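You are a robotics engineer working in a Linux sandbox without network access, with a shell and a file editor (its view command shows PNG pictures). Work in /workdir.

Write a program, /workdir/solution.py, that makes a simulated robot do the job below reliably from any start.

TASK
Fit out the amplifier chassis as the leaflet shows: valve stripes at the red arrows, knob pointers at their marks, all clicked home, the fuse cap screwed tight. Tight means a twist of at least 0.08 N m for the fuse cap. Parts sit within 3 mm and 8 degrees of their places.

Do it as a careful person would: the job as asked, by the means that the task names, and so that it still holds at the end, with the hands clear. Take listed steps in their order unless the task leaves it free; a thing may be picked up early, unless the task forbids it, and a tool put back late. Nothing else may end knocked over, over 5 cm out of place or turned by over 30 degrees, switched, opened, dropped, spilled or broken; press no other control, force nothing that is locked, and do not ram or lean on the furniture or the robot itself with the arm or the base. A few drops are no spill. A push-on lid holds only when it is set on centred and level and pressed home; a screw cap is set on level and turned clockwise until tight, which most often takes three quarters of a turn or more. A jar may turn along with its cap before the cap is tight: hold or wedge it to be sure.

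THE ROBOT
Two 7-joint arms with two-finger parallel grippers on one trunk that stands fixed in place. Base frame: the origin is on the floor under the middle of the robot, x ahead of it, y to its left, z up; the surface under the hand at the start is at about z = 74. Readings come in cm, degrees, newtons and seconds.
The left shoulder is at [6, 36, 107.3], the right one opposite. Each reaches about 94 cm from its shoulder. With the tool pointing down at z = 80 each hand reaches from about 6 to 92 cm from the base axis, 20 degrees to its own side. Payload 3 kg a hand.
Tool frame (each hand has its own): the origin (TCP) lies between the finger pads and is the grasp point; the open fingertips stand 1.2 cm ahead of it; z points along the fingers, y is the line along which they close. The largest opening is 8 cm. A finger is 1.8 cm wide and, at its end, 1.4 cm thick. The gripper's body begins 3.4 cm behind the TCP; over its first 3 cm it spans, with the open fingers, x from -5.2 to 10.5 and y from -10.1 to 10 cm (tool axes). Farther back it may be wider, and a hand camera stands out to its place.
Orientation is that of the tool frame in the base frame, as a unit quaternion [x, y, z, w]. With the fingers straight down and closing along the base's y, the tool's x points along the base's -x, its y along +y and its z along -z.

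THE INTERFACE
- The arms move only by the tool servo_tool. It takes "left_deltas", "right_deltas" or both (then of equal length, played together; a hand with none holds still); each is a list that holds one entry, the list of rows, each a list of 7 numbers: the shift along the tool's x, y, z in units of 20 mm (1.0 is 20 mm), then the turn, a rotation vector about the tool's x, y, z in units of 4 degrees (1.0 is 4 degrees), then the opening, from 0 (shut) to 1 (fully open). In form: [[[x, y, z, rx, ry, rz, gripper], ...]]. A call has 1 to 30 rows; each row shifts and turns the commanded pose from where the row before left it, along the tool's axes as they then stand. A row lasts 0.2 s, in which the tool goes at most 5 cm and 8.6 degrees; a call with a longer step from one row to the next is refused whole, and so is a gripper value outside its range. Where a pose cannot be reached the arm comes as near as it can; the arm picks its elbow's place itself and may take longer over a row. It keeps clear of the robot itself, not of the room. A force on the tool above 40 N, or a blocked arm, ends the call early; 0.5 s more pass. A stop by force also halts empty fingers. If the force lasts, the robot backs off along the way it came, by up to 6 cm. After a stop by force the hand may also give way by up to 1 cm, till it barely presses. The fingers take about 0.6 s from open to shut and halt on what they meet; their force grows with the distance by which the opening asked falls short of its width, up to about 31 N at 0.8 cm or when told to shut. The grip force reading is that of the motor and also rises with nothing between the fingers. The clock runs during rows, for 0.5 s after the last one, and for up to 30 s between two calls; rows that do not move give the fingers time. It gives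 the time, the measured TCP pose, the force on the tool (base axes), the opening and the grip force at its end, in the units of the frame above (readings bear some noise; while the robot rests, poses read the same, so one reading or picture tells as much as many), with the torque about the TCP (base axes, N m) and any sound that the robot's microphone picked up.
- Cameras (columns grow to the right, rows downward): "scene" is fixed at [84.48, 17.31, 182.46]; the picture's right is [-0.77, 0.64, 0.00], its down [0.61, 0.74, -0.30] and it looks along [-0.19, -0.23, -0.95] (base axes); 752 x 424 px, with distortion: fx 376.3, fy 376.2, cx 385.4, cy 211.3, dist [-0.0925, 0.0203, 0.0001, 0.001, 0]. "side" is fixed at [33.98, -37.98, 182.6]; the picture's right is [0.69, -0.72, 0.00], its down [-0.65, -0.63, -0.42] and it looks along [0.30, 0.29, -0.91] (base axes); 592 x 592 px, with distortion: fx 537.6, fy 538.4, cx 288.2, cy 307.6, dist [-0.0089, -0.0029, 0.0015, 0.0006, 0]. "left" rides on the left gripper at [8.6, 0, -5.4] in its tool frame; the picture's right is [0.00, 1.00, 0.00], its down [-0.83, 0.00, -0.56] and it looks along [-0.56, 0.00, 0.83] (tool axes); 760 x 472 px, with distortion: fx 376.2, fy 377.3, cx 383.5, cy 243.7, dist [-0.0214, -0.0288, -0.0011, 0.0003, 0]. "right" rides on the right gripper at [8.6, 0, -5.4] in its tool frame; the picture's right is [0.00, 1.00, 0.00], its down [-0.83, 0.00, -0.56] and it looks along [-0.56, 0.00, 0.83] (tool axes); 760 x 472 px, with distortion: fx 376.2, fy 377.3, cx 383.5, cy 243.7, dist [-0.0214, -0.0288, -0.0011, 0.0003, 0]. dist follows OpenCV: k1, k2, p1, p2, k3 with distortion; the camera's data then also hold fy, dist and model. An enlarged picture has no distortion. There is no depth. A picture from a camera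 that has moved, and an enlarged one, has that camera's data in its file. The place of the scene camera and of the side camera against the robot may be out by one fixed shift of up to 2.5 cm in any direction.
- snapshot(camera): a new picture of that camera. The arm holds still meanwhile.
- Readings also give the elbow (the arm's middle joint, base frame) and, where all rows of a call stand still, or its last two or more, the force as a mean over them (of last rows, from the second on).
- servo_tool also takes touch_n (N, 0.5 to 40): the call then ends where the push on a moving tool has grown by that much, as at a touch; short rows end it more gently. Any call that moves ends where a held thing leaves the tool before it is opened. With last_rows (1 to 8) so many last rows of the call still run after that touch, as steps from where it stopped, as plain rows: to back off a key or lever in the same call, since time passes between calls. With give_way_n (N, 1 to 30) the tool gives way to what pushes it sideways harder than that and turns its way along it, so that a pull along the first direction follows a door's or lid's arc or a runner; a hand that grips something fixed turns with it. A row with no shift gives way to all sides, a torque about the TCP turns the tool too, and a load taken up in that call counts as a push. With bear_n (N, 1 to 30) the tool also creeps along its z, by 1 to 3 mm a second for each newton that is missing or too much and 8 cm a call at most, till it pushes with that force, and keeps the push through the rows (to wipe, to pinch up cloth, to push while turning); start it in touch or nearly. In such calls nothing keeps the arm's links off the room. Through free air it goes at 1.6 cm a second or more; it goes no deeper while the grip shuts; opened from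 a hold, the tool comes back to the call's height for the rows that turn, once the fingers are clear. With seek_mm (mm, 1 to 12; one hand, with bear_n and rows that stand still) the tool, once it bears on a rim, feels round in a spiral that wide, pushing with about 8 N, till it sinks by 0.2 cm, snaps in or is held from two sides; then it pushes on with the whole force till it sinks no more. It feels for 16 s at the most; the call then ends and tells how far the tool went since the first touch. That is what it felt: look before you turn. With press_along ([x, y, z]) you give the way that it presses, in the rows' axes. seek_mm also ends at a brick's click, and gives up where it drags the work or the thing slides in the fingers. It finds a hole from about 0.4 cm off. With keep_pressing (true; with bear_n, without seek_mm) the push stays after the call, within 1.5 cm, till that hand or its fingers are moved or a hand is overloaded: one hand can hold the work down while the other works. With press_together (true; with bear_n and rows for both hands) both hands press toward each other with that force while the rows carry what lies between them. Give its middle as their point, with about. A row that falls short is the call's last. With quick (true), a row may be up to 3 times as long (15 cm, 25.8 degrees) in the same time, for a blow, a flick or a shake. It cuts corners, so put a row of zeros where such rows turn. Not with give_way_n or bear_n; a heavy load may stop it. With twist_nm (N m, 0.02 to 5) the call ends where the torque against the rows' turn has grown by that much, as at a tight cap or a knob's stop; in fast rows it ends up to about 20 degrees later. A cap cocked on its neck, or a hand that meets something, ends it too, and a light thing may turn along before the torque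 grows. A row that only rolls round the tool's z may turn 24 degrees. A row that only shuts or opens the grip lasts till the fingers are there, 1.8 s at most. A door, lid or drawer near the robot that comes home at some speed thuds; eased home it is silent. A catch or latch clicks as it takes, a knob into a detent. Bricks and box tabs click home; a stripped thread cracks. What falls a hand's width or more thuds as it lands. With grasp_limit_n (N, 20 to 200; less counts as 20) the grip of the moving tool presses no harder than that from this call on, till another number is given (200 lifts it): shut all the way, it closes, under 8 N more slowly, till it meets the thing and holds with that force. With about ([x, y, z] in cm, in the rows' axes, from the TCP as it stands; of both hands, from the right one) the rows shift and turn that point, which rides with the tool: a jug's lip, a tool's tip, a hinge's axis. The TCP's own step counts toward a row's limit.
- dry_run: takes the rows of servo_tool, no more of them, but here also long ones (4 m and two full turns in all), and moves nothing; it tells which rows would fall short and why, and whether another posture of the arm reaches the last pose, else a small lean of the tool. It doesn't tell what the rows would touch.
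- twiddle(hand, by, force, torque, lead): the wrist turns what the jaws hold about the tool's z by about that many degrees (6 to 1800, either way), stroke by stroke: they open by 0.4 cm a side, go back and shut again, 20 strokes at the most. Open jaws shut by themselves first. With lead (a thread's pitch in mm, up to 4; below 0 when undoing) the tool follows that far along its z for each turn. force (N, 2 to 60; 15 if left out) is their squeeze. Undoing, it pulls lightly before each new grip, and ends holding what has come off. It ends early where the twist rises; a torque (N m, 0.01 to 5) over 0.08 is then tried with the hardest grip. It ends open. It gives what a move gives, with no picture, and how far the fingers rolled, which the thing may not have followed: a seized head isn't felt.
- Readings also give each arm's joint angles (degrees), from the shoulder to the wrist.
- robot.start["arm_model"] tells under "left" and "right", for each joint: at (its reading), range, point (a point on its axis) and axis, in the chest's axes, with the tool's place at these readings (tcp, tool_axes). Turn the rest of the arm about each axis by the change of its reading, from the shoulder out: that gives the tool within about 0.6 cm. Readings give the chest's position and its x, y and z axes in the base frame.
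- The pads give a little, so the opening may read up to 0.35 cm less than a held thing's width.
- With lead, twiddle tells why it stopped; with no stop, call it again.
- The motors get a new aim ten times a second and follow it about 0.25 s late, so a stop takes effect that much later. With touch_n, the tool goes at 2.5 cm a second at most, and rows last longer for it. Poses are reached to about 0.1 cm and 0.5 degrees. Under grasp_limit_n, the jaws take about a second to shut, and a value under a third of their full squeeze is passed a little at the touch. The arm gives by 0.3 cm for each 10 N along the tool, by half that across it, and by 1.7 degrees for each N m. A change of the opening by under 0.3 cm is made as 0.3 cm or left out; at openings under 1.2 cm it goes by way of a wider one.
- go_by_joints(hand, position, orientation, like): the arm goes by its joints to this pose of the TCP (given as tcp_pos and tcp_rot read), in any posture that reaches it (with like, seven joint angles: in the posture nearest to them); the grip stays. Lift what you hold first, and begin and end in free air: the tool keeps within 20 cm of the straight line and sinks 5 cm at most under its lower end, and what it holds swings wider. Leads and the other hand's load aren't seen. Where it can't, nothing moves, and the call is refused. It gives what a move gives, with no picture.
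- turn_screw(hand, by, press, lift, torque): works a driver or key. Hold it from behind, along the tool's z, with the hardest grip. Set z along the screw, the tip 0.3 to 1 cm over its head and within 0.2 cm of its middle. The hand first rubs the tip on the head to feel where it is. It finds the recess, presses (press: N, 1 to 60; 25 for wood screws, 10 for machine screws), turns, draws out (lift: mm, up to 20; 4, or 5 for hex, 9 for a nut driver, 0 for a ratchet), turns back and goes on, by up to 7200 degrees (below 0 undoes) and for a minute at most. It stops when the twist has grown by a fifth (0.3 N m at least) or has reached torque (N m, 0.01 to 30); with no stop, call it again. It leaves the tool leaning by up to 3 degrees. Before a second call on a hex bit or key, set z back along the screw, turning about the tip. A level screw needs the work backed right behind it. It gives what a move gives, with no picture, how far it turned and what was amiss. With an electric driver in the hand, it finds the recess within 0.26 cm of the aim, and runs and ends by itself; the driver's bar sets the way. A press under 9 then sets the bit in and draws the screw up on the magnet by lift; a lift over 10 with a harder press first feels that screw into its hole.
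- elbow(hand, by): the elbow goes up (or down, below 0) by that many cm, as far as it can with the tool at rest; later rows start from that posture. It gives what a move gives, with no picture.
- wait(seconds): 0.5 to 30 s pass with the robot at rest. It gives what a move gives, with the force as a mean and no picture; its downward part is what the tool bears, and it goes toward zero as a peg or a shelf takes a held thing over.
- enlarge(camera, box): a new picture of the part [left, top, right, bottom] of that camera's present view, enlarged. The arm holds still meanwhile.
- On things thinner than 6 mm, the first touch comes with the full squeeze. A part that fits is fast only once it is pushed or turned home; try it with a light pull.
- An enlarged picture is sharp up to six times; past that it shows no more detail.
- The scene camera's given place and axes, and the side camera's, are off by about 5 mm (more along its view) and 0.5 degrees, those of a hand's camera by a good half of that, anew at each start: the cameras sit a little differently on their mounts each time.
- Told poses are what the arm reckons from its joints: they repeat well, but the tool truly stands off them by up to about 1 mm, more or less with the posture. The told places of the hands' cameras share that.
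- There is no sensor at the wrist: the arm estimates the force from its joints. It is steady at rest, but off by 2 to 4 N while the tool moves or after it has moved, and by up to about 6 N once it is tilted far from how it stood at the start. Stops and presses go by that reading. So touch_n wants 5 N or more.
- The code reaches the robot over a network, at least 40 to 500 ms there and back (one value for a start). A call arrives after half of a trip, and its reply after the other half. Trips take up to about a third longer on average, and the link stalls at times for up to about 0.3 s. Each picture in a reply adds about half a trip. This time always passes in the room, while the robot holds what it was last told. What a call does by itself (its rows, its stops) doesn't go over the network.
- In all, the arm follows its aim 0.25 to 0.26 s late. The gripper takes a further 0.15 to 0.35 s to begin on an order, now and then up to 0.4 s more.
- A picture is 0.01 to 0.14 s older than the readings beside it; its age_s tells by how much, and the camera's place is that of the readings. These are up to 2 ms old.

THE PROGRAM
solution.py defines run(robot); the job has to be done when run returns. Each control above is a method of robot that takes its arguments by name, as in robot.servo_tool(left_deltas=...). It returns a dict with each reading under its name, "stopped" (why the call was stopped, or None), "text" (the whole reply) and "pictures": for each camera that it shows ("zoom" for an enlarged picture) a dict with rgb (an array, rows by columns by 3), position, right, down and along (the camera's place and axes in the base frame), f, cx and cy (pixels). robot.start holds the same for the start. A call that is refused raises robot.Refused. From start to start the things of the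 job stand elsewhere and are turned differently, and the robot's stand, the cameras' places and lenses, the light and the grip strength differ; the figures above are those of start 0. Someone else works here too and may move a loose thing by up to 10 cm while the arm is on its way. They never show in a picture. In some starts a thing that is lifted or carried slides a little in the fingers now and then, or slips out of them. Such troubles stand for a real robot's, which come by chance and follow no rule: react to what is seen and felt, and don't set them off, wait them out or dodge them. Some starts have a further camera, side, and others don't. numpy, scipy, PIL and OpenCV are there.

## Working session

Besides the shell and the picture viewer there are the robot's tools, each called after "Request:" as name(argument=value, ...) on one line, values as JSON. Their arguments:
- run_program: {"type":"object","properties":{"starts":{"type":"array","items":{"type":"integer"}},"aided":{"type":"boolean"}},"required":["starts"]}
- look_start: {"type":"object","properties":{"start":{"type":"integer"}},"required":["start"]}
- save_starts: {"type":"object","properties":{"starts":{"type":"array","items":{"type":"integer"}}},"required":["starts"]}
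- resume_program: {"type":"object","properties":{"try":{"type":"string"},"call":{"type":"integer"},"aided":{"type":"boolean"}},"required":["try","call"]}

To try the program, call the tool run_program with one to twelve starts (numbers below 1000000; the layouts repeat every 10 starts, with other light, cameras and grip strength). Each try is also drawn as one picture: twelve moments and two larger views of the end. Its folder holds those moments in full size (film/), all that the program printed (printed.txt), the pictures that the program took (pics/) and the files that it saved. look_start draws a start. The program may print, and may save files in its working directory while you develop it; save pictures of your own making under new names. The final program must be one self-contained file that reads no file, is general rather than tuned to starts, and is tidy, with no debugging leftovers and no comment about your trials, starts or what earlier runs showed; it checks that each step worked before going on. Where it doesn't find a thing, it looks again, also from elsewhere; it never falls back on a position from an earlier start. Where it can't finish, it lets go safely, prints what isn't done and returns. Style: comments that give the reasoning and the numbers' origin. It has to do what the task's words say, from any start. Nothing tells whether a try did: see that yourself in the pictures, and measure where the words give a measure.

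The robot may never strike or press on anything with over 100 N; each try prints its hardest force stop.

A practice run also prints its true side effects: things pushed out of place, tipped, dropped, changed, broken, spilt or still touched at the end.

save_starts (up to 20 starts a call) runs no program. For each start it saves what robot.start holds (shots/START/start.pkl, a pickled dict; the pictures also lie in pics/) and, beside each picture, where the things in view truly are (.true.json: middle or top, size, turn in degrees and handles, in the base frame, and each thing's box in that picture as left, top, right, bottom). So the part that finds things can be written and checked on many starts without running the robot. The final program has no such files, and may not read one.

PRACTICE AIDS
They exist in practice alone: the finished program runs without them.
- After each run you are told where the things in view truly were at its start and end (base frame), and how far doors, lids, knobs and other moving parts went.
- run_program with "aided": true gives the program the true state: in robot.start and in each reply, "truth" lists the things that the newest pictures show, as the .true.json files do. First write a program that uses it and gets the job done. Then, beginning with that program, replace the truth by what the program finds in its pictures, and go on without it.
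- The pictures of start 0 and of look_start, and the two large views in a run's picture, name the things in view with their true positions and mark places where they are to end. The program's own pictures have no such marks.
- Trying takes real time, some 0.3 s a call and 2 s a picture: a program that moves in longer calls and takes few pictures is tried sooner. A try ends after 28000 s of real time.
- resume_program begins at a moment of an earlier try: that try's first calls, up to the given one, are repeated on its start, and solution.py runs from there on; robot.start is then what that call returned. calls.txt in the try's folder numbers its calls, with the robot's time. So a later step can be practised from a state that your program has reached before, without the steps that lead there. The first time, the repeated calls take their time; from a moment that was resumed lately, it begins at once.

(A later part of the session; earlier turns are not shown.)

```bash
cd /workdir && cat src/50_arm.py src/60_plan.py
```

```text
# ---------------------------------------------------------------------------------------------
# An arm with its hand and camera
# ---------------------------------------------------------------------------------------------

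class Mishap(Exception):
    """A step didn't work out.  With a place, things there may not be as they were thought to be."""

    def __init__(self, why, place=None):
        super().__init__(why)
        self.place = place


class Moved(Mishap):
    """The chassis has been moved."""


class Missing(Mishap):
    """No part of a kind that is needed has been found."""


class Stuck(Mishap):
    """The hands can't get at a part."""


def lost(part, why):
    """The mishap of a part that isn't where it was thought to be."""
    part.seat, part.fast = None, False
    return Mishap(f"the {part.kind.name} {why}", part.place)


def finger_points():
    """The skin of the finger on the +y side, from its pad; it thickens towards the hand."""
    points = []
    for z in (1.2, 0.7, 0.1, -0.6, -1.4, -2.3, -3.2):
        thick = np.interp(z, [-2.3, 1.2], [2.6, 1.4])
        points += [grid([-0.95, 0.95], [0.0, thick / 2, thick], [z]), grid([-0.32, 0.32], [0.0, thick], [z])]
    return np.concatenate(points)


def body_points():
    """The skin of the gripper's body, the box on its back, the camera with its bracket and the wrist."""
    across = np.linspace(-10.1, 10.1, 17)
    points = [grid([-2.1, -0.7, 0.7, 2.1], across, [-3.4]), grid([-5.2, -3.8], [-1.7, 0.0, 1.7], [-4.9, -6.6, -8.3])]
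    points += [grid([-half, half], across, [z]) for z, half in ((-4.8, 2.3), (-6.3, 2.5), (-8.0, 2.8), (-10.0, 3.2))]
    points += [grid([x], [-2.2, -0.7, 0.7, 2.2], [z]) for x, z in
               ((4.5, -8.6), (6.0, -7.8), (7.6, -6.6), (8.6, -5.6), (9.7, -5.2), (10.6, -6.2), (11.3, -7.3), (9.5, -9.0))]
    return np.concatenate(points + [circle(0, 0, z, 4.7, 14)[:, :3] for z in (-11.0, -13.5, -16.0)])


FINGER, BODY = finger_points(), body_points()
BOWL = np.concatenate([circle(0, 0, -np.cos(a), np.sin(a), n)[:, :3] for a, n in ((0.0, 1), (0.6, 7), (1.2, 11))])


def fingers(openings):
    """The skins of both fingers in the tool's frame, for one opening or for each of several."""
    one = FINGER + np.multiply.outer(openings, [0.0, 0.5, 0.0])[..., None, :]
    return np.concatenate([one, one * [1, -1, 1]], axis=-2)


class Arm:
    def __init__(self, robot, side):
        self.robot, self.side, self.reply = robot, side, robot.start
        self.sign = 1.0 if side == "left" else -1.0
        self.shoulder = np.add(robot.start["chest position"], robot.start["arm_model"][side]["point"][0])
        camera = robot.start["pictures"][side]
        told = frame(np.transpose([camera[k] for k in ("right", "down", "along")]), camera["position"])
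        self.lens = np.linalg.inv(self.tool) @ told
        self.f, self.centre = camera["f"], np.array([camera["cx"], camera["cy"]])
        self.size = np.array(camera["rgb"].shape[1::-1])
        self.mount, self.white = np.eye(4), np.ones(3)  # the camera's errors; calibrate() sets them
        self.aperture = 8.0                             # the opening asked
        self.load, self.hold = None, None               # the part in the fingers, and its pose in the tool's frame
        self.home = frame(DOWN, self.shoulder + [32.0, 12.0 * self.sign, 0.0])  # clear of the other arm's work

    @property
    def tool(self):
        return frame(Rotation.from_quat(self.reply[self.side + "_tcp_rot"]).as_matrix(), self.reply[self.side + "_tcp_pos"])

    @property
    def opening(self):
        return self.reply[self.side + "_opening"]

    @property
    def wound(self):
        """Whether joints 1 and 3, which line up when the upper arm is upright, have turned far against each other."""
        return abs(self.reply[self.side + "_joint angles"][2]) > 80.0

    def is_at(self, pose):
        error = np.linalg.inv(pose) @ self.tool
        return norm(place_of(error)) < 0.25 and np.degrees(Rotation.from_matrix(error[:3, :3]).magnitude()) < 1.5

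    def heard(self, sound):
        return any(sound in line for line in self.reply["text"].splitlines() if "heard" in line)

    # ---- what it can reach

    def posture(self, poses):
        """The strain (infinite out of reach) and the skin of the wrist for these poses of the tool.

        The lengths and ranges are those of robot.start["arm_model"]: upper arm 32.66, forearm 39.28
        with a kink of 12.1 degrees, and the last joint's axis 8.8 from the wrist, 20.7 behind the
        TCP.  The elbow is taken to stand upright over the line from shoulder to wrist.
        """
        along, x = axis_of(poses), poses[..., :3, 0]
        flange = place_of(poses) - 20.7 * along
        forearm = unit(flange - self.shoulder)
        for _ in range(8):
            back = unit(dot(forearm, along)[..., None] * along - forearm)
            wrist = flange + 8.8 * back
            reach, out = norm(wrist - self.shoulder), unit((wrist - self.shoulder) * [1, 1, 0])
            bend = np.arccos(np.clip((reach ** 2 + 39.28 ** 2 - 32.66 ** 2) / (2 * reach * 39.28), -1, 1))
            pitch = (np.arccos((wrist - self.shoulder)[..., 2] / reach) + bend + np.radians(12.1))[..., None]
            forearm = np.sin(pitch) * out + np.cos(pitch) * UP
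        left = np.cross(along, back)
        roll, flex = angle_between(left, np.cross(UP, out)), angle_between(forearm, along)
        twist = wrap(self.sign * np.degrees(np.arctan2(-dot(np.cross(back, x), along), dot(back, x))) + 45.0)
        # Each of these runs from 0, where it is easy, to 1 at a limit that leaves some room to spare.
        strains = np.stack([(reach - 66.0) / 5.4, (32.0 - reach) / 8.0, (roll - 50.0) / 50.0, (35.0 - flex) / 20.0,
                            (flex - 130.0) / 30.0, (np.abs(twist) - 110.0) / 40.0,
                            (-self.sign * poses[..., 1, 3] - 8.0) / 16.0]).clip(0.0)
        strain = np.where(strains.max(0) < 1.0, np.square(strains).sum(0), np.inf)
        joints = np.stack([wrist, wrist + 8.0 * left, wrist + 7.0 * left - 11.0 * forearm, flange], axis=-2)
        return strain, (joints[..., None, :] + 5.8 * BOWL).reshape(joints.shape[:-2] + (-1, 3))

    def between(self, start, goal, stride):
        """Poses from one to another, turning the way round that the last joint's range allows."""
        ends = []
        for pose in (start, goal):
            lean = swing(-UP, axis_of(pose))
            yaw = bearing((turn(-lean) @ pose[:3, :3] @ DOWN)[:, 0])
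            middle = bearing(place_of(pose) - self.shoulder) - 45.0 * self.sign
            ends.append(np.r_[place_of(pose), lean, middle + wrap(yaw - middle)])
        way = ends[1] - ends[0]
        degrees = min(8.0, 3.0 * stride)  # a row may turn by 8.6 degrees
        steps = np.linspace(*ends, int(max(norm(way[:3]) / stride, (norm(way[3:6]) + abs(way[6])) / degrees)) + 2)
        return frame(turn(steps[:, 3:6]) @ yawed(steps[:, 6]) @ DOWN, steps[:, :3])

    # ---- moving

    def follow(self, poses, **how):
        """Go through these poses from the first one on.  Tells why the arm stopped early, if it did."""
        steps = np.linalg.inv(poses[:-1]) @ poses[1:]
        rows = np.c_[place_of(steps) / 2.0, Rotation.from_matrix(steps[:, :3, :3]).as_rotvec(degrees=True) / 4.0,
                     np.full(len(steps), self.aperture / 8.0)]
        for first in range(0, len(rows), 30):
            self.reply = self.robot.servo_tool(**{self.side + "_deltas": [rows[first:first + 30].tolist()]}, **how)
            self.check_load()
            if self.reply["stopped"]:
                break
        return self.reply["stopped"]

    def check_load(self):
        if self.load and (self.opening < self.load.kind.radius or "left the tool" in (self.reply["stopped"] or "")):
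            part, self.load = self.load, None
            part.pose = self.tool @ self.hold
            raise lost(part, "slipped out of the fingers")

    def glide(self, goal, stride=3.0, **how):
        return self.follow(self.between(self.tool, goal, stride), **how)

    def unwind(self):
        """Rise well above the bench and go home by the joints, into the posture of the start."""
        self.glide(shifted(self.tool, max(102.0 - self.tool[2, 3], 0.0) * UP), 2.0)
        for _ in range(2):
            try:
                self.reply = self.robot.go_by_joints(hand=self.side, position=place_of(self.home).tolist(),
                                                     orientation=Rotation.from_matrix(self.home[:3, :3]).as_quat().tolist(),
                                                     like=self.robot.start[self.side + "_joint angles"])
                return self.check_load()
            except self.robot.Refused:
                self.glide(self.home)

    def grip(self, aperture):
        self.aperture = aperture
        self.follow(np.array([self.tool] * 2))

    # ---- looking

    def viewpoints(self, target, azimuth, slant, distance):
        """Poses of the tool from which the camera looks at a point along these headings and slants."""
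        axes = yawed(azimuth) @ turn(np.outer(20.0 - slant, [0, 1, 0])) @ DOWN  # 20 degrees in, the fingers are out of the way
        ray = heading(azimuth) * np.sin(np.radians(slant))[:, None] - np.outer(np.cos(np.radians(slant)), UP)
        return frame(axes, target - distance[:, None] * ray - axes @ place_of(self.lens))

    def picture(self, target, width):
        """An enlarged picture that is about that many cm wide at a point."""
        x, y, depth = carry(np.linalg.inv(self.tool @ self.lens), [target])[0]
        half = self.size / 2 * np.clip(width * self.f / depth / self.size[0], 1 / 6, 1)
        middle = np.clip(self.centre + self.f * np.array([x, y]) / depth, half, self.size - half)
        reply = self.robot.enlarge(camera=self.side, box=[int(v) for v in np.r_[middle - half, middle + half]])
        view = View(reply["pictures"]["zoom"], self, target)
        for finger in np.split(fingers(self.opening + 0.1), 2):
            view.hide(carry(view.tool, finger * [1.15, 1.0, 1.0] + 0.1 * UP))
        return view


# ---------------------------------------------------------------------------------------------
# Planning.  The hand comes to each part and leaves it straight up and down, so a height map of
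# the bench tells which poses are free.
# ---------------------------------------------------------------------------------------------

SPINS = np.arange(0.0, 360.0, 10.0)
MARGINS = (0.12, 0.5, 0.9, 1.4, 2.0)                # room kept around things, from tight to ample
CRAMP = np.array([np.inf, 6.0, 2.5, 1.0, 0.0])      # the cost of having none, the least, ... of that room
DETOUR = 8.0                                        # the cost of putting a part down on the way
AWKWARD = 10.0                                      # the cost from which it may pay to roll a part before taking it
ASTRIDE = 0.65                                      # the fingers are this many of its radii higher while they roll it


@dataclass
class Grasps:
    """All the ways to take a kind of part."""
    poses: np.ndarray        # of the tool in the part's frame, by spin about its axis and by grasp
    widths: np.ndarray
    openings: np.ndarray     # of the fingers as they come and go
    costs: np.ndarray


@lru_cache(maxsize=None)
def grasps_of(kind):
    """The fingers close across the part, pitched from its top (0) to its foot (180), or on its ends."""
    found = []
    pitches = np.r_[np.arange(0.0, 61.0, 7.5), np.arange(75.0, 166.0, 15.0)]
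    line_of_touch = np.arange(kind.body[-1][0], kind.length - 0.5 * bool(kind.shape.dome), 0.05)
    for pitch, station in itertools.product(np.r_[pitches, -pitches[1:], 180.0], kind.stations):
        if abs(pitch) > 90.0 and kind.topsy:
            station = kind.length - station
        axes, radius = turn([0.0, pitch, 0.0]) @ DOWN, kind.body[-1][2]
        cos, sin = np.abs(heading(pitch)[:2])
        # The bite is how far the axis passes ahead of the TCP.  For a lying part it follows from
        # how far the pad's leading corner (0.95 aside, 1.2 ahead) may dig past the axis.
        digs = np.array([radius - 0.2, 0.3] + [0.08, -0.1] * bool(cos < 0.01) if sin > 0.4 else [])
        for bite in np.unique(np.r_[0.0, 0.5, 1.2 - (digs - 0.95 * cos) / max(sin, 0.4)].clip(0.0).round(2)):
            tcp = station * UP - bite * axes[:, 2]
            x, _, z = ((np.outer(line_of_touch, UP) - tcp) @ axes).T
            touch = 0.05 * np.sum((np.abs(x) < 0.95) & (z > -0.7) & (z < (1.35 if cos < 0.01 else 1.25)))
            dig = (1.2 - bite) * sin + 0.95 * cos
            if touch >= min(0.7, 1.2 * radius):
                cost = 2.5 * max(1.9 - touch, 0.0) + 12.0 * max(0.6 - dig, 0.0) + 0.4 * bite
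                # At the limit of reach it takes finer steps of spin to get at a lying part.
                found += [(frame(yawed(spin)) @ frame(axes, tcp - kind.length / 2 * UP), 2 * radius, cost)
                          for spin in ((0.0, 3.3, 6.7) if dig < 0.1 else (0.0,))]
    if 3.0 < kind.length < 7.0 and kind.radius > 0.5:
        # Taken by its ends it still holds when the pads come somewhat askew or off its middle.
        ways = [(skew, roll, 0.0) for skew in (0.0, 10.0, -10.0, 18.0, -18.0) for roll in (0.0, 6.0, -6.0)]
        ways += [(skew, 0.0, aside) for skew in (0.0, 7.0, -7.0) for aside in (0.45, -0.45)]
        for side, (skew, roll, aside), bite in itertools.product((90.0, -90.0), ways, (0.3, 0.6)):
            axes = turn([0.0, 90.0, 0.0]) @ DOWN @ yawed(side + skew) @ turn([roll, 0.0, 0.0])
            cost = 4.0 + bite + 0.03 * skew ** 2 + 0.2 * abs(roll) + 4.0 * abs(aside)
            found.append((frame(axes, axes @ [aside, 0.0, -bite]), kind.length, cost))
    poses, widths, costs = (np.array(column * 2) for column in zip(*found))
    snug = np.arange(len(poses)) >= len(found)  # each grasp with 1 cm to spare on each side, and with 0.4
    return Grasps(frame(yawed(SPINS))[:, None] @ poses, widths, np.minimum(widths + np.where(snug, 0.8, 2.0), 8.0), costs + 1.5 * snug)


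class Room:
    """The free space over the bench, with one part left out: the one that is to be moved."""

    def __init__(self, bench, *without):
        self.bench, self.heights = bench, np.maximum(bench.fixed, bench.supports(fittings=True))
        for part in bench.parts:
            if part not in without:
                raise_over(self.heights, part.kind, part.pose)
        things = (self.heights > bench.ground + 0.05).astype(np.float32)
        discs = [cv2.getStructuringElement(cv2.MORPH_ELLIPSE, (2 * round(margin / CELL) + 1,) * 2) for margin in MARGINS]
        self.grown = np.dstack([cv2.dilate(self.heights + 0.4 * (margin - 0.2) * things, disc) + 0.04 for margin, disc in zip(MARGINS, discs)])
        # If nothing else will do, a fingertip may come down until it touches a holder.
        self.grown[..., 0] -= 0.25 * (np.abs(self.grown[..., 0] - bench.table - MAT_HEIGHT - HOLDER_HEIGHT) < 0.1)

    def cramp(self, points, rank, itself):
        """How many of the margins each set of points keeps; the body's rank is one above the fingers'."""
        cells, z = cells_of(points), points[..., 2]
        room = np.min(z[..., None] - self.grown[..., rank:rank + 4][cells], axis=-2)
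        return np.sum(room > rank * np.array([0.1, 0.4, 0.7, 1.0]), axis=-1) * np.all(itself[cells] < z - 0.4 * rank, axis=-1)

    def costs(self, arms, tools, openings, kind=None, pose=None):
        """For each arm the cost of each pose of the tool, around a part of some kind at some pose."""
        itself = np.zeros(MAP_SIZE, np.float32)
        if kind:
            raise_over(itself, kind, pose)
        shape, openings = tools.shape[:-2], np.broadcast_to(openings, tools.shape[:-2]).ravel()
        tools = tools.reshape(-1, 4, 4).astype(np.float32)
        lean, roll = angle_between(axis_of(tools), -UP), np.abs(angle_between(tools[:, :3, 1], UP) - 90.0)
        live = np.flatnonzero((lean < 61.0) & (roll < 31.0))
        kept = self.cramp(carry(tools[live], fingers(openings[live]).astype(np.float32)), 0, itself)
        live, kept = live[kept > 0], kept[kept > 0]
        kept = np.minimum(kept, self.cramp(carry(tools[live], BODY.astype(np.float32)), 1, itself))
        live, kept = live[kept > 0], kept[kept > 0]
        costs = np.full((len(arms), len(tools)), np.inf)
        for row, arm in zip(costs, arms) if len(live) else ():
            strain, wrist = arm.posture(tools[live])
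            strain = np.maximum(strain, arm.posture(shifted(tools[live], 7.0 * UP))[0])
            row[live] = CRAMP[np.minimum(kept, self.cramp(wrist, 1, itself))] + 3.0 * strain + (lean[live] / 30.0) ** 2 + (roll[live] / 10.0) ** 2
        return costs.reshape((len(arms),) + shape)

    def table(self, arms, kind, pose):
        """The costs by arm, spin and grasp for taking a part at a pose, or for leaving it there."""
        grasps = grasps_of(kind)
        return self.costs(arms, pose @ grasps.poses, grasps.openings, kind, pose) + grasps.costs / 2

    def shortfall(self, arm, tools, load=True):
        """By how much each pose of the tool lies too low for a passage with what the hand holds."""
        points = np.r_[fingers(arm.opening), fingers(max(arm.aperture, arm.opening)), BODY]
        if arm.load and load:
            points = np.r_[points, arm.load.kind.hull(arm.hold)]
        points = np.concatenate([carry(tools, points), arm.posture(tools)[1]], axis=-2)
        return (self.grown[..., -1][cells_of(points)] + 1.0 - points[..., 2]).max(-1)

    def hidden(self, points, eyes):
        """For each eye the share of these points that something hides from it."""
        rays = points[:, None] + unit(eyes[:, None] - points)[:, :, None] * np.arange(1.0, 14.0)[:, None]
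        return np.mean(np.any(rays[..., 2] < self.heights[cells_of(rays)], axis=-1), axis=-1)

    def route(self, arm, goal):
        """Straight up, across as low as is safe (a part that slips then falls least), and straight down."""
        direct = arm.between(arm.tool, goal, 1.0)
        needed = direct[:, 2, 3] + self.shortfall(arm, direct).clip(0.0)
        needed = ndimage.maximum_filter1d(needed, 7)  # the arm lags and so cuts corners
        ridge = np.minimum(np.maximum.accumulate(needed), np.maximum.accumulate(needed[::-1])[::-1])
        ridge = np.max(ridge[:, None] - 0.7 * np.abs(np.subtract.outer(*[np.arange(len(ridge))] * 2)), axis=0)
        across = shifted(direct, np.outer(ridge - direct[:, 2, 3], UP))
        across = across[np.unique(np.r_[0:len(across):2, len(across) - 1])]
        return np.concatenate([arm.between(direct[0], across[0], 2.0), across, arm.between(across[-1], goal, 2.0)])

    def open_spots(self, anchors, shunned=None):
        """Near each anchor the most open place on the bare, level table or mat, out of a hand's way from a shunned place."""
        bench = self.bench
        free = CELL * cv2.distanceTransform(((self.heights <= bench.ground) & bench.bare).astype(np.uint8), cv2.DIST_L2, 3)
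        level = cv2.morphologyEx(bench.ground, cv2.MORPH_GRADIENT, np.ones((25, 25))) == 0
        cells = np.argwhere(level & (free > 4.0))
        spots = np.c_[CORNER + CELL * cells, bench.ground[tuple(cells.T)]]
        merit, chosen = np.minimum(free[tuple(cells.T)], 11.0), []
        if shunned is not None:
            merit = merit - 40.0 * (norm(spots - shunned) < 16.0)
        for anchor in anchors if len(spots) else ():
            chosen.append(spots[np.argmax(merit - 0.35 * norm((spots - anchor)[:, :2]))])
            merit = merit - 20.0 * (norm(spots - chosen[-1]) < 5.0)
        return chosen

    def rest_for(self, arm):
        """The best pose in which an arm can leave what it holds, as it holds it; None if there is none."""
        kind, pose = arm.load.kind, arm.tool @ arm.hold
        along, goals = axis_of(pose), []
        ways = [(unit(along * [1, 1, 0]), kind.radius)] + [(UP, kind.length / 2)] * kind.shape.stands
        for spot, (axis, height) in itertools.product(self.open_spots([place_of(pose)] * 3), ways):
            goals.append(frame(turn(swing(along, axis)) @ pose[:3, :3], spot + height * UP))
        goals += [hole for hole in self.bench.holes(kind) if self.heights[cells_of(place_of(hole))] < self.bench.table + 2.5]
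        choices = []
        for goal in goals:
            spun = frame(yawed(SPINS) @ goal[:3, :3], place_of(goal))
            costs = self.costs([arm], spun @ np.linalg.inv(arm.hold), min(arm.opening + 2.0, 8.0))[0]
            choices.append((costs.min() + 0.1 * norm(place_of(goal) - place_of(pose)), spun[costs.argmin()]))
        cost, goal = min(choices, key=lambda choice: choice[0], default=(np.inf, None))
        return goal if np.isfinite(cost) else None


@dataclass
class Move:
    """An arm takes a part with the tool at one pose and lets go of it with the tool at another."""
    cost: float
    arm: Arm
    pose: np.ndarray         # of the part as it is taken
    roll: np.ndarray         # the way that the open fingers have to roll it before that
    start: np.ndarray
    end: np.ndarray
    width: float
    opening: float
    seat: Seat = None        # None where the part is only put down


class Planner:
    """Finds the next move that brings a part nearer to its seat."""

    def __init__(self, bench, arms, part, seat, *ignored):
        self.arms, self.part, self.kind, self.seat = arms, part, part.kind, seat
        self.room, self.grasps = Room(bench, part, *ignored), grasps_of(part.kind)
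        self.pose, self.roll, self.shunned = part.pose, np.zeros(3), None
        if part.tilt > 45.0:  # spin its frame so that some grasps come from straight above
            self.pose = part.pose @ frame(yawed(bearing(part.pose[2, :3])))
        self.keyed = bool(self.kind.mark) and part.marked and part.tilt <= 45.0
        self.taking = self.room.table(arms, self.kind, self.pose)
        if part.tilt > 45.0 and self.taking.min() > AWKWARD:
            rolls = np.outer([0.6, -0.6, 1.0, -1.0, 1.5, -1.5, 2.0, -2.0, 2.5, -2.5], unit(np.cross(axis_of(part.pose), UP)))
            self.taking, self.roll = min([(self.taking, self.roll), *((self.rolled(roll), roll) for roll in rolls)], key=lambda way: way[0].min())
            self.pose = shifted(self.pose, self.roll)

    def rolled(self, roll):
        """The costs of taking a lying part where the open fingers, astride its upper half, can roll it."""
        pose = shifted(self.pose, roll)
        hull = self.kind.hull(pose)
        if np.any(self.room.heights[cells_of(hull)] > hull[:, 2] + 0.2):
            return self.taking + np.inf
        astride = shifted(self.pose @ self.grasps.poses, ASTRIDE * self.kind.radius * UP)
        costs = np.maximum(self.room.table(self.arms, self.kind, pose), self.room.costs(self.arms, astride, self.grasps.openings))
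        return np.where(self.grasps.widths != self.kind.length, costs + 3.0 + norm(roll), np.inf)

    def effort(self):
        """A rough cost, for choosing among parts of one kind."""
        return self.taking.min() + DETOUR * (self.part.tilt > 6.0)

    @cached_property
    def seating(self):
        pose = self.seat.pose(self.room.bench.chassis)
        costs = self.room.table(self.arms, self.kind, pose)
        eyes = place_of(pose @ self.grasps.poses @ self.arms[0].lens) + 2.5 * UP  # the camera should see the part on its way in
        costs += 5.0 * self.room.hidden(carry(pose, [self.kind.length / 2 * UP]), eyes.reshape(-1, 3)).reshape(costs.shape[1:])
        lean = angle_between(axis_of(self.grasps.poses[0]), -UP)
        if self.kind is FUSE_CAP:  # it is screwed on about the tool's own axis, to and fro by 50 degrees
            return ndimage.maximum_filter1d(np.where(lean < 1.0, costs, np.inf), 11, axis=1, mode="wrap")
        return costs + (lean / 12.0) ** 2

    @cached_property
    def spots(self):
        middle = np.mean([arm.shoulder for arm in self.arms], axis=0) + [46.0, 0.0, 0.0]
        anchors = [self.part.place, place_of(self.seat.pose(self.room.bench.chassis)), middle, middle + [0, 20, 0], middle - [0, 20, 0]]
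        return self.room.open_spots(anchors, self.shunned)

    @cached_property
    def stands(self):
        """The part upright on each open spot, with the costs there."""
        poses = [frame(place=spot + self.kind.length / 2 * UP) for spot in self.spots if self.kind.shape.stands]
        return [(pose, self.room.table(self.arms, self.kind, pose)) for pose in poses]

    def move(self, pose, leaving, later, seat=None):
        """The best move to a pose.  later: the cost of the rest, for each spin that the part may get there."""
        spins = range(len(SPINS)) if np.ndim(later) else [0]
        totals = np.array([self.taking + np.roll(leaving, -k, axis=1) + np.ravel(later)[k] for k in spins], np.float32)
        k, arm, spin, grasp = np.unravel_index(totals.argmin(), totals.shape)
        start, end = self.pose @ self.grasps.poses[spin, grasp], pose @ self.grasps.poses[(spin + k) % len(SPINS), grasp]
        return Move(totals.min() + 0.04 * norm(place_of(end) - place_of(start)), self.arms[arm], shifted(self.part.pose, self.roll),
                    self.roll, start, end, self.grasps.widths[grasp], self.grasps.openings[grasp], seat)

    def home(self):
        """Straight to the seat.  A part that lies or leans is not known well enough for that."""
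        if self.part.tilt > 6.0 and self.kind.shape.stands or self.kind.mark and not self.keyed:
            return []
        return [self.move(self.seat.pose(self.room.bench.chassis), self.seating, 0.0 if self.keyed else np.zeros(len(SPINS)), self.seat)]

    def upright(self):
        """To stand on an open spot from which either arm can take it to the seat."""
        moves = []
        for pose, costs in self.stands:
            later = np.array([np.min(np.roll(costs, -k, axis=1) + self.seating) for k in range(len(SPINS))])
            later = later if self.keyed else np.full(len(SPINS), later.min())
            moves.append(self.move(pose, costs, DETOUR + later + 0.04 * norm(place_of(pose) - place_of(self.seat.pose(self.room.bench.chassis)))))
        return moves

    def lying(self):
        """To lie on an open spot, turned so that it can be stood up from there."""
        onward = np.min([costs.min(1) for _, costs in self.stands] or [self.seating.min(1)], axis=0)
        moves = []
        for spot, along in itertools.product(self.spots[::2], heading(np.arange(0.0, 360.0, 60.0))):
            pose = frame(np.transpose([UP, np.cross(along, UP), along]), spot + self.kind.radius * UP)
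            costs = self.room.table(self.arms, self.kind, pose)
            moves.append(self.move(pose, costs, np.full(len(SPINS), 2 * DETOUR + 5.0 + np.min(costs.min(1) + onward))))
        return moves

    def away_from(self, place):
        self.shunned = place
        return self.best(self.upright, self.lying)

    def best(self, *stages):
        """The cheapest move, or None.  Detours are only worked out where they may pay."""
        moves = []
        for rank, stage in enumerate(stages or (self.home, self.upright, self.lying)):
            if np.isfinite(self.taking.min()) and all(move.cost > rank * DETOUR + self.taking.min() + 4.0 for move in moves):
                moves += [move for move in stage() if np.isfinite(move.cost)]
        return min(moves, key=lambda move: move.cost, default=None)
```

```bash
cd /workdir && cat src/40_bench.py
```

```text
# ---------------------------------------------------------------------------------------------
# The bench: what stands where, as the pictures show it
# ---------------------------------------------------------------------------------------------

SURE = 0.45                              # score from which a shape counts as seen


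@dataclass(eq=False)
class Part:
    kind: Kind
    pose: np.ndarray = None
    seat: Seat = None        # where it is fitted
    fast: bool = False       # whether it has clicked home there, or is screwed tight
    marked: bool = False     # whether the pose's spin is that of its stripe or pointer

    @property
    def place(self):
        return place_of(self.pose)

    @property
    def tilt(self):
        return float(angle_between(axis_of(self.pose), UP))


def raise_to(heights, outline, top):
    """Raise a height map to top inside the convex hull of the outline's points."""
    mask = np.zeros(MAP_SIZE, np.uint8)
    hull = cv2.convexHull(np.rint((outline[:, 1::-1] - CORNER[::-1]) / CELL * 16).astype(np.int32))
    cv2.fillConvexPoly(mask, hull, 1, shift=4)
    np.maximum(heights, top, out=heights, where=mask > 0, casting="unsafe")


def raise_over(heights, kind, pose):
    """Raise a height map to the upper side of a part."""
    points = carry(pose, kind.skin)
    np.maximum.at(heights, cells_of(points), points[:, 2].astype(np.float32))


def crosses(point, eye, box):
    """Whether the line of sight to a point passes through an upright box, or close by it."""
    outline = cv2.convexHull(box[:, :2].astype(np.float32))
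    return any(z < box[:, 2].max() + 1.5 and cv2.pointPolygonTest(outline, (x, y), True) > -1.5 for x, y, z in np.linspace(point, eye, 20))


def search(views, shape, poses, spots, step, keep, axis=2, floor=None):
    """The best poses of a shape from a coarse search; the poses are tried at and around each spot.

    With a height map as floor, places under it are left out.
    """
    offsets = grid(np.arange(-3, 4), np.arange(-3, 4), [0]) * step
    found, scores = [], []
    for spot in spots:
        near = [view for view in views if view.covers(frame(place=spot), shape)]
        table = sweep(near, shape, shifted(poses, spot), offsets)
        if floor is not None:
            table *= spot[2] + poses[:, 2, 3:] > floor[cells_of(spot + offsets)]
        which, where = np.unravel_index(np.argsort(-table, axis=None)[:60], table.shape)
        found.append(shifted(poses[which], spot + offsets[where]))
        scores.append(table[which, where])
    found, scores = np.concatenate(found), np.concatenate(scores)
    return found[distinct(found, scores, keep, 1.7 * step, axis=axis)]


def best_fit(views, shape, guesses, prior, reaches, tolerance=0.12):
    """The pose that fits best after refining each guess, and its score."""
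    poses = refine(views, shape, guesses, prior, reaches)
    scores = agreement(views, shape, poses, tolerance)
    return poses[scores.argmax()], scores.max()


def polish(views, kind, pose):
    """Refine from many starts around a pose: a part may lean, or a shadow may have caught the fit."""
    scatter = np.random.default_rng(0).normal(size=(24, 6)) * np.r_[0.25, 0.25, 0.3, np.radians([13.0, 13.0, 9.0])]
    scatter[0] = 0.0
    before = 0.3
    for share in (1.0, -1.0, 0.7, -0.7, 0.5):
        pose, score = best_fit(views, kind.shape, moved(pose, share * scatter), doubt(0.5, 20.0), (0.35, 0.25, 0.15, 0.12))
        if score < before + 0.015:
            break
        before = score
    return pose


def ink_of(view, kind):
    """A picture in which a part's mark is bright: a white mark is so in all three colours, a black one dark in all."""
    return np.log(view.rgb.min(2) + np.float32(20)) if kind.ink > 0 else -np.log(view.rgb.max(2) + np.float32(20))


def pointer_skew(view, kind, pose):
    """The angle from a pose's x to the pointer near it, or None.  The bar's own direction is good to 0.6 degrees."""
    along, across = np.linspace(0.25, 0.9, 8), np.linspace(-0.4, 0.4, 41)
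    values = sample(ink_of(view, kind), view.project(carry(pose, grid(along, across, [kind.length / 2])))).reshape(8, -1)
    peak, plain = values.max(1, keepdims=True), np.median(values, axis=1, keepdims=True)
    weights = np.maximum(values - (peak + plain) / 2, 1e-9)
    middles = weights @ across / weights.sum(1)
    bar = np.polyfit(along, middles, 1)
    straight = np.std(middles - np.polyval(bar, along)) < 0.008
    return np.degrees(np.arctan(bar[0])) if straight and np.min(peak - plain) > 0.25 and abs(bar[1]) < 0.15 else None


def read_mark(views, kind, pose):
    """The pose spun so that its x points at the stripe or pointer, or None if that doesn't show."""
    angles = np.arange(0.0, 360.0, 2.0)
    if kind.mark == "pointer":  # (height, radius, share of the axis in the face's normal) of hoops that cross the mark
        hoops, aside = [(kind.length, radius, 1.0) for radius in (0.5, 0.65, 0.8, 0.92)], 0.24
    else:
        hoops, aside = [(z, 1.6, 0.0) for z in (1.6, 1.95, 2.3, 2.65, 2.95)], 0.4
    total, count = np.zeros((2, len(angles)))
    for view in views:
        own = refine([view], kind.shape, pose[None], doubt(0.1, 0.5, pose[:3, :3]), (0.25, 0.15, 0.1))[0]
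        ink = ink_of(view, kind)
        for z, radius, share in hoops:
            points = carry(own, radius * heading(angles) + (z - kind.length / 2) * UP)
            normals = (share * UP + (1 - share) * heading(angles)) @ own[:3, :3].T
            weight = np.clip(5 * dot(normals, unit(place_of(view.camera) - points)) - 0.5, 0.0, 1.0) * view.shows(points)
            values, step = sample(ink, view.project(points)), int(np.degrees(aside / radius) / 2)
            total += weight * np.minimum(values - np.maximum(np.roll(values, step), np.roll(values, -step)), 0.8).clip(-0.1)
            count += weight
    ridge = ndimage.gaussian_filter1d(total / (count + 1.5), 2.0, mode="wrap")
    if ridge.max() < 0.2:
        return None
    peak = np.maximum(ridge - 0.4 * ridge.max(), 0.0) * (np.abs(wrap(angles - angles[ridge.argmax()])) < 20)
    pose = pose @ frame(yawed(bearing(peak @ heading(angles))))
    if kind.mark == "stripe":
        return pose
    skews = [skew for view in views if (skew := pointer_skew(view, kind, pose)) is not None]
    return pose @ frame(yawed(np.median(skews))) if skews else None


def find_chassis(views, middle):
    """The chassis' rough pose from wide pictures of the table around a point on it, or None."""
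    spots = middle + grid(np.arange(-21, 22, 7), np.arange(-35, 36, 7), [MAT_HEIGHT + CHASSIS_HEIGHT])
    guesses = search(views, CHASSIS_OUTLINE, frame(yawed(np.arange(0.0, 360.0, 5.0))), spots, 1.0, 6, axis=0)
    pose, score = best_fit(views, CHASSIS_OUTLINE, guesses, doubt((2, 2, 1), (0.1, 0.1, 5)), (1.2, 0.8, 0.5, 0.3), 0.25)
    return pose if score > 0.7 else None


def sight_chassis(view, chassis):
    """The chassis' pose as one close picture has it, or None if it isn't about where it is thought to be."""
    wire = CHASSIS.wire[view.shows(carry(chassis, CHASSIS.wire[:, :3]))]
    if len(wire) < 30:  # too little of it shows to tell
        return chassis
    pose, score = best_fit([view], Flat([wire]), chassis[None], doubt((0.12, 0.12, 0.04), (0.05, 0.05, 0.15)), (0.3, 0.2, 0.12, 0.1))
    return pose if score > SURE else None


def fit_held(view, kind, guess):
    """The pose of a part in the fingers.  One picture tells little about its depth, so the guess counts for much."""
    pose = refine([view], kind.shape, guess[None], doubt((0.04, 0.1, 0.04), 0.4, view.tool[:3, :3]), (0.2, 0.12, 0.08))[0]
    if kind.mark == "pointer":  # a knob has flats, which the pads turn to themselves
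        return pose @ frame(yawed(pointer_skew(view, kind, pose) or 0.0))
    return pose


def adjoint(pose, about):
    """Turns a small move of a pose, in its own axes, into the same move about a point, in the base's."""
    matrix = np.kron(np.eye(2), pose[:3, :3])
    matrix[:3, 3:] = np.cross(pose[:3, :3].T, about - place_of(pose)).T
    return matrix


def calibrate(views, chassis, arms):
    """Fit the chassis' pose together with how each camera sits on its mount, and each one's white."""
    total = np.zeros(6 + 6 * len(arms))
    prior = linalg.block_diag(doubt(5.0, (0.05, 0.05, 10.0)), *[doubt((0.25, 0.25, 0.5), 0.3)] * len(arms))
    slop = np.linalg.inv(doubt(0.06, 0.08))  # the tool stands off its told pose anew in each picture
    for reach in (1.0, 0.7, 0.5, 0.35, 0.25, 0.15, 0.12, 0.12):
        matrix, vector = prior.copy(), -prior @ total
        for view in views:
            own, pull = (a[0] for a in view.pulls(CHASSIS, chassis[None], reach))
            lever = adjoint(view.tool, place_of(chassis))
            soft = np.linalg.inv(np.eye(6) + own @ lever @ slop @ lever.T)
            chain = np.hstack([np.eye(6)] + [-adjoint(view.camera, place_of(chassis)) * (arm is view.arm) for arm in arms])
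            matrix += chain.T @ soft @ own @ chain
            vector += chain.T @ soft @ pull
        step = np.linalg.solve(matrix, vector)
        total += step
        chassis = moved(chassis, step[:6])
        for arm, change in zip(arms, step[6:].reshape(-1, 6)):
            arm.mount = arm.mount @ moved(np.eye(4), change)
    bare = carry(chassis, grid([-4.5, 1.5], np.arange(-2, 15, 2), [0]))  # plain grey metal
    for arm in arms:
        rgb = np.concatenate([sample(v.rgb, v.project(bare))[v.shows(bare)] for v in views if v.arm is arm]) + 1.0
        rgb = rgb[rgb.max(1) <= max(245, np.median(rgb.max(1)))]
        arm.white = np.median(rgb / rgb[:, 1:2], axis=0)
    return chassis


def rests(kind):
    """The ways in which a part can rest on a level top at the origin."""
    lying = heading(np.arange(0.0, 360.0, 12.0 if kind.length > 3.0 else 30.0))
    axes = np.array([*[UP] * kind.shape.stands, *[-UP] * kind.topsy, *lying])
    return frame(turn(swing(UP, axes)), np.outer(np.where(axes[:, 2] == 0, kind.radius, kind.length / 2), UP))


class Bench:
    def __init__(self, chassis):
        self.chassis = chassis
        self.ground = np.full(MAP_SIZE, self.table, np.float32)  # the table and the mat on it
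        self.fixed = self.ground.copy()                          # with the leaflet and the cloth
        self.bare = np.zeros(MAP_SIZE, bool)                     # where a part may be put down
        self.holders, self.leaflet, self.parts = [], None, []

    # ---- the fixed things

    @property
    def table(self):
        return self.chassis[2, 3] - CHASSIS_HEIGHT - MAT_HEIGHT

    def move_chassis(self, pose):
        for part in self.parts:
            if part.seat:
                part.pose = pose @ np.linalg.inv(self.chassis) @ part.pose
        self.chassis = pose

    def plan_view(self, views, colour, height):
        """The share of a colour at each cell of the maps, over all the pictures that show it."""
        points = np.c_[CORNER + CELL * grid(range(0, MAP_SIZE[0], 2), range(0, MAP_SIZE[1], 2)), np.full(np.prod(MAP_SIZE) // 4, height)]
        total, count = np.zeros((2, len(points)), np.float32)
        for view in views:
            seen = view.shows(points)
            total[seen] += sample(view.paints[COLOURS.index(colour)].astype(np.float32), view.project(points[seen]) / 2)
            count += seen
        return np.kron((total / np.maximum(count, 1)).reshape(np.array(MAP_SIZE) // 2), np.ones((2, 2), np.float32))

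    @staticmethod
    def blobs(mask, least):
        """The cells of each patch in a mask that covers at least that many square cm."""
        mask = cv2.morphologyEx(mask.astype(np.uint8), cv2.MORPH_OPEN, np.ones((5, 5), np.uint8))
        count, labels, stats, _ = cv2.connectedComponentsWithStats(mask)
        return [np.argwhere(labels == k) for k in range(1, count) if stats[k, cv2.CC_STAT_AREA] * CELL ** 2 >= least]

    def find_furniture(self, views):
        top = self.table + MAT_HEIGHT
        self.ground[:] = self.table
        mat = np.concatenate(self.blobs(self.plan_view(views, "mat", top) > 0.5, 60.0) + [np.zeros((0, 2), int)])
        outline = carry(self.chassis, corners((-10, 10), (-16, 16), [-CHASSIS_HEIGHT]))
        middle, size, angle = cv2.minAreaRect(np.concatenate([CORNER + CELL * mat, outline[:, :2]]).astype(np.float32))
        x, y = np.outer(size, [-0.5, 0.5])
        pose = refine(views, Flat([rectangle(x, y, 0.0)]), frame(yawed(angle), [[*middle, top]]), doubt((1, 1, 0.02), (0.01, 0.01, 1)))[0]
        raise_to(self.ground, carry(pose, corners(x, y, [0.0])), top)
        self.fixed = self.ground.copy()

        spots = place_of(self.chassis) * [1, 1, 0] + grid(np.arange(7, 29, 7), np.arange(-49, 50, 7), [self.table])
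        guesses = search(views, LEAFLET, frame(yawed(np.arange(-30.0, 31.0, 3.0))), spots, 1.0, 12, axis=0)
        pose, score = best_fit(views, LEAFLET, guesses, doubt((2, 2, 0.3), (0.1, 1, 3)), (1.2, 0.8, 0.5, 0.3), 0.3)
        if score > SURE:
            self.leaflet = carry(pose, LEAFLET_CORNERS)
            for share in np.linspace(0.0, 1.0, 30):  # steps over the sheet, and its prop behind it
                foot = self.leaflet[:2] + max(share - 0.04, -0.02) * (self.leaflet[:1:-1] - self.leaflet[:2])
                raise_to(self.fixed, np.r_[foot, self.leaflet[2:] + 8.0 * pose[:3, 0]], np.interp(share, [0, 1], self.leaflet[1:3, 2]))
        views = self.without_chassis(views)

        for cloth in self.blobs(self.plan_view(views, "yellow", self.table + 1.0) > 0.4, 25.0):
            mask = np.zeros(MAP_SIZE, np.uint8)
            mask[tuple(cloth.T)] = 1
            inward = CELL * cv2.distanceTransform(cv2.morphologyEx(mask, cv2.MORPH_CLOSE, np.ones((15, 15))), cv2.DIST_L2, 3)
            self.fixed = np.maximum(self.fixed, self.table + np.minimum(0.8 * inward, 4.5))  # its folds pile up inwards
        self.bare = self.plan_view(views, "mat", top) + self.plan_view(views, "grey", self.table) * (1 - self.plan_view(views, "dark", self.table)) > 0.6
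        self.find_holders(views)

    def find_holders(self, views):
        top = self.table + MAT_HEIGHT + HOLDER_HEIGHT
        self.holders, left = [], list(HOLDERS)
        fits = []
        for blob in self.blobs(cv2.morphologyEx(self.plan_view(views, "wood", top), cv2.MORPH_CLOSE, np.ones((7, 7))) > 0.4, 4.0):
            spot = np.r_[CORNER + CELL * blob.mean(0), top]
            for holder in HOLDERS:
                guesses = search(views, holder.shape, frame(yawed(np.arange(0.0, 180.0, 4.0))), [spot], 0.7, 4, axis=0)
                fits.append((*best_fit(views, holder.shape, guesses, doubt((1, 1, 0.02), (0.01, 0.01, 5)), (0.5, 0.3, 0.2, 0.12)), holder))
        for pose, score, holder in sorted(fits, key=lambda fit: -fit[1]):
            if score > SURE and holder in left and all(norm(place_of(pose) - place_of(other)) > 4.0 for _, other in self.holders):
                self.holders.append((holder, pose))
                left.remove(holder)

    def without_chassis(self, views):
        views = [view.copy() for view in views]
        for view in views:
            view.hide(carry(self.chassis, corners((-10.1, 10.1), (-16.1, 16.1), [0.0])))
            view.hide(carry(self.chassis, corners(*TRANSFORMER)))
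        return views

    def mask(self, view, part=None):
        """Strike from a picture what stands in front of a part, or of the chassis' top."""
        eye = place_of(view.camera)
        view.floor = self.supports(fittings=True)
        limit = norm((part.place - eye)[:2]) if part and not view.arm.load else np.inf
        for other in self.parts:
            if other is not part and norm((other.place - eye)[:2]) < limit - 0.5:
                view.hide(other.kind.hull(other.pose))
        for box in (corners(*TRANSFORMER), corners((-10, 10), (-16, 16), (-CHASSIS_HEIGHT, 0.0))):
            box = carry(self.chassis, box)
            if not part or view.arm.load:
                view.hide(box)
                break
            if part.place[2] < box[:, 2].max() and crosses(part.place, eye, box):
                view.hide(box)

    def supports(self, fittings=False):
        """Heights of the level tops that a part can lie on, and if asked of all else on the chassis."""
        heights = self.ground.copy()
        for holder, pose in self.holders:
            raise_to(heights, carry(pose, corners((-0.5, 0.5), (-0.5, 0.5), [0]) * [holder.width, holder.length, 0]), pose[2, 3])
        raise_to(heights, carry(self.chassis, corners((-10, 10), (-16, 16), [0])), self.chassis[2, 3])
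        if fittings:
            raise_to(heights, carry(self.chassis, corners(*TRANSFORMER)), self.chassis[2, 3] + TRANSFORMER[2][1])
            for spots, radius, height in FITTINGS:
                for spot in spots:
                    raise_to(heights, carry(self.chassis, circle(*spot, 0.0, radius)[:, :3]), self.chassis[2, 3] + height)
        return heights

    def holes(self, kind):
        """The poses of a part of this kind in each hole that takes it."""
        return [pose @ frame(place=[0.0, y, kind.length / 2 - kind.sunk])
                for holder, pose in self.holders if kind in holder.takes for y in holder.holes]

    # ---- the loose parts

    def busy_spots(self, views, middle, span, on_chassis):
        """Points on a grid, at each height of support there, with the edges and colours seen near them."""
        supports = self.supports()
        spots = middle * [1, 1, 0] + grid(*(np.arange(-s, s + 0.1, 4.2) for s in span), [0])
        patch = grid(np.linspace(-2.7, 2.7, 10), np.linspace(-2.7, 2.7, 10), [0])
        spots = np.array([spot + level * UP for spot in spots for level in np.unique(supports[cells_of(spot + 0.8 * patch)])
                          if self.fixed[cells_of(spot + patch)].min() < level + 2.0 and (level > self.table + 4.0) == on_chassis]).reshape(-1, 3)
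        points = spots[:, None] + patch + 1.2 * UP
        total, count = np.zeros((len(spots), 1 + len(COLOURS))), np.zeros((len(spots), 1))
        for view in views:
            seen = view.shows(points)
            pixels = view.project(points) / 2
            # A part shows edges in many directions; the rim of the mat or of a rack in few.
            maps = [np.sort(view.layers[:8], axis=0)[4], *view.layers[8:]]
            total += np.transpose([((sample(layer, pixels) > 128) * seen).sum(1) for layer in maps])
            count += seen.sum(1, keepdims=True)
        return spots, total / (count + 30)

    def possible(self, kind, poses):
        """False for poses in which a part would be inside its support or hang in the air."""
        supports, hull = self.supports(), kind.hull(poses)
        borne = (hull[..., 2] - supports[cells_of(hull)]).min(-1) < 0.7
        under = np.maximum(supports, self.fixed)[cells_of(place_of(poses))]
        return borne & (place_of(poses)[:, 2] > under + 0.5 * min(kind.radius, 0.4))

    def settle(self, views, kind, pose):
        """The nearest pose at rest on a level top, in a hole or on a seat, unless the pictures speak against it."""
        hull = kind.hull(pose)
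        level = min(np.unique(self.supports()[cells_of(hull)]), key=lambda height: abs(height - hull[:, 2].min()))
        along = axis_of(pose)
        if abs(along[2]) > 0.7:
            rest = frame(turn(swing(along, UP * np.sign(along[2]))) @ pose[:3, :3], [*pose[:2, 3], level + kind.length / 2])
            homes = self.holes(kind) + [seat.pose(self.chassis) for seat in SEATS if seat.kind is kind]
            rest[:3, 3] = next((place_of(home) for home in homes if norm(place_of(home) - place_of(pose)) < 0.7), rest[:3, 3])
            prior = doubt((0.3, 0.3, 0.01), 0.1)
        else:
            rest = frame(turn(swing(along, along * [1, 1, 0])) @ pose[:3, :3], [*pose[:2, 3], level + kind.radius])
            prior = doubt((0.3, 0.3, 0.05), (1.5, 1.5, 10.0))
        if abs(rest[2, 3] - pose[2, 3]) > 0.5:
            return pose
        rest = refine(views, kind.shape, rest[None], prior, (0.25, 0.15, 0.12, 0.12))[0]
        at_rest, free = agreement(views, kind.shape, np.array([rest, pose]))
        return rest if at_rest > free - 0.06 else pose

    def put(self, part, pose):
        """Note a part's pose, and with it the seat that the part is at, if any."""
        part.pose = pose
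        part.seat = next((seat for seat in SEATS if seat.kind is part.kind and part.tilt < 15.0
                          and norm(place_of(seat.pose(self.chassis)) - part.place) < 0.9), None)
        part.fast = part.fast and part.seat is not None

    def find_anew(self, views, middle, span):
        """Find the loose parts in an area: in the holes and where they were, then anywhere, then on the chassis."""
        def inside(pose):
            return np.all(np.abs(place_of(pose) - middle)[:2] < span)

        before, self.parts = self.parts, [part for part in self.parts if part.seat or not inside(part.pose)]
        wanted, floor = [seat.kind for seat in SEATS], self.supports(fittings=True)
        for part in self.parts:
            wanted.remove(part.kind)
        for view in views:
            view.floor = floor
            for part in self.parts:
                view.hide(part.kind.hull(part.pose))
        around, likely = self.without_chassis(views), {}
        for kind in dict.fromkeys(wanted):
            if poses := list(filter(inside, self.holes(kind) + [part.pose for part in before if part.kind is kind])):
                poses = refine(around, kind.shape, np.array(poses), doubt(0.15, 2.0), (0.3, 0.2, 0.12))
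                likely[kind] = poses[self.possible(kind, poses)]
        self.parts += self.claim(around, wanted, likely, SURE + 0.2)  # what is less clear has to hold its own against the search
        self.parts += self.claim(around, wanted, self.guess(around, wanted, middle, span, False, likely), SURE)
        # The chassis' sockets and clamps look much like parts.
        self.parts += self.claim(views, wanted, self.guess(views, wanted, middle, span, True, {}), SURE + 0.15)

    def guess(self, views, wanted, middle, span, on_chassis, guesses):
        """Add to the guessed poses of each wanted kind by searching an area, on the chassis or around it."""
        if not wanted:
            return guesses
        spots, evidence = self.busy_spots(views, middle, span, on_chassis)
        floor = np.maximum(self.supports(), self.fixed)
        for kind in dict.fromkeys(wanted):
            near = spots[(evidence[:, 0] > 0.03) & (evidence[:, 1 + int(kind.shape.spots[0, 0])] > 0.01)]
            if len(near):
                poses = search(views, kind.shape, rests(kind), near, 0.6, 15 + 15 * wanted.count(kind), floor=floor)
                poses = refine(views, kind.shape, poses, doubt((0.5, 0.5, 0.15), 10.0))
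                poses = poses[self.possible(kind, poses)]
                scores = agreement(views, kind.shape, poses)
                best = [k for k in distinct(poses, scores, 2 + wanted.count(kind)) if scores[k] > 0.3]
                poses = np.reshape([polish(views, kind, poses[k]) for k in best], (-1, 4, 4))
                guesses[kind] = np.concatenate([poses[self.possible(kind, poses)], guesses.get(kind, poses[:0])])
        return guesses

    def claim(self, views, wanted, guesses, least):
        """Take the best guesses one by one off the wanted list; each is then struck from the pictures."""
        guesses = {kind: poses for kind, poses in guesses.items() if kind in wanted}
        scores = {kind: np.append(agreement(views, kind.shape, poses), 0.0) for kind, poses in guesses.items()}
        found = []
        while kinds := [kind for kind in wanted if kind in scores and scores[kind].max() > least]:
            # A large shape that fits explains more of the pictures than a small one that fits as well.
            kind = max(kinds, key=lambda k: (scores[k].max() - 0.3) * np.sqrt(k.length * k.radius))
            part = Part(kind)
            self.put(part, self.settle(views, kind, guesses[kind][scores[kind].argmax()]))
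            found.append(part)
            wanted.remove(kind)
            for view in views:
                view.hide(part.place + 1.1 * (kind.hull(part.pose) - part.place))
            for other, poses in guesses.items():
                gap = norm(place_of(poses) - part.place)
                scores[other][np.flatnonzero(gap < kind.radius)] = 0.0
                near = np.flatnonzero((gap < 12.0) & (scores[other][:-1] > 0.7*least))
                scores[other][near] = agreement(views, other.shape, poses[near])
        return found
```

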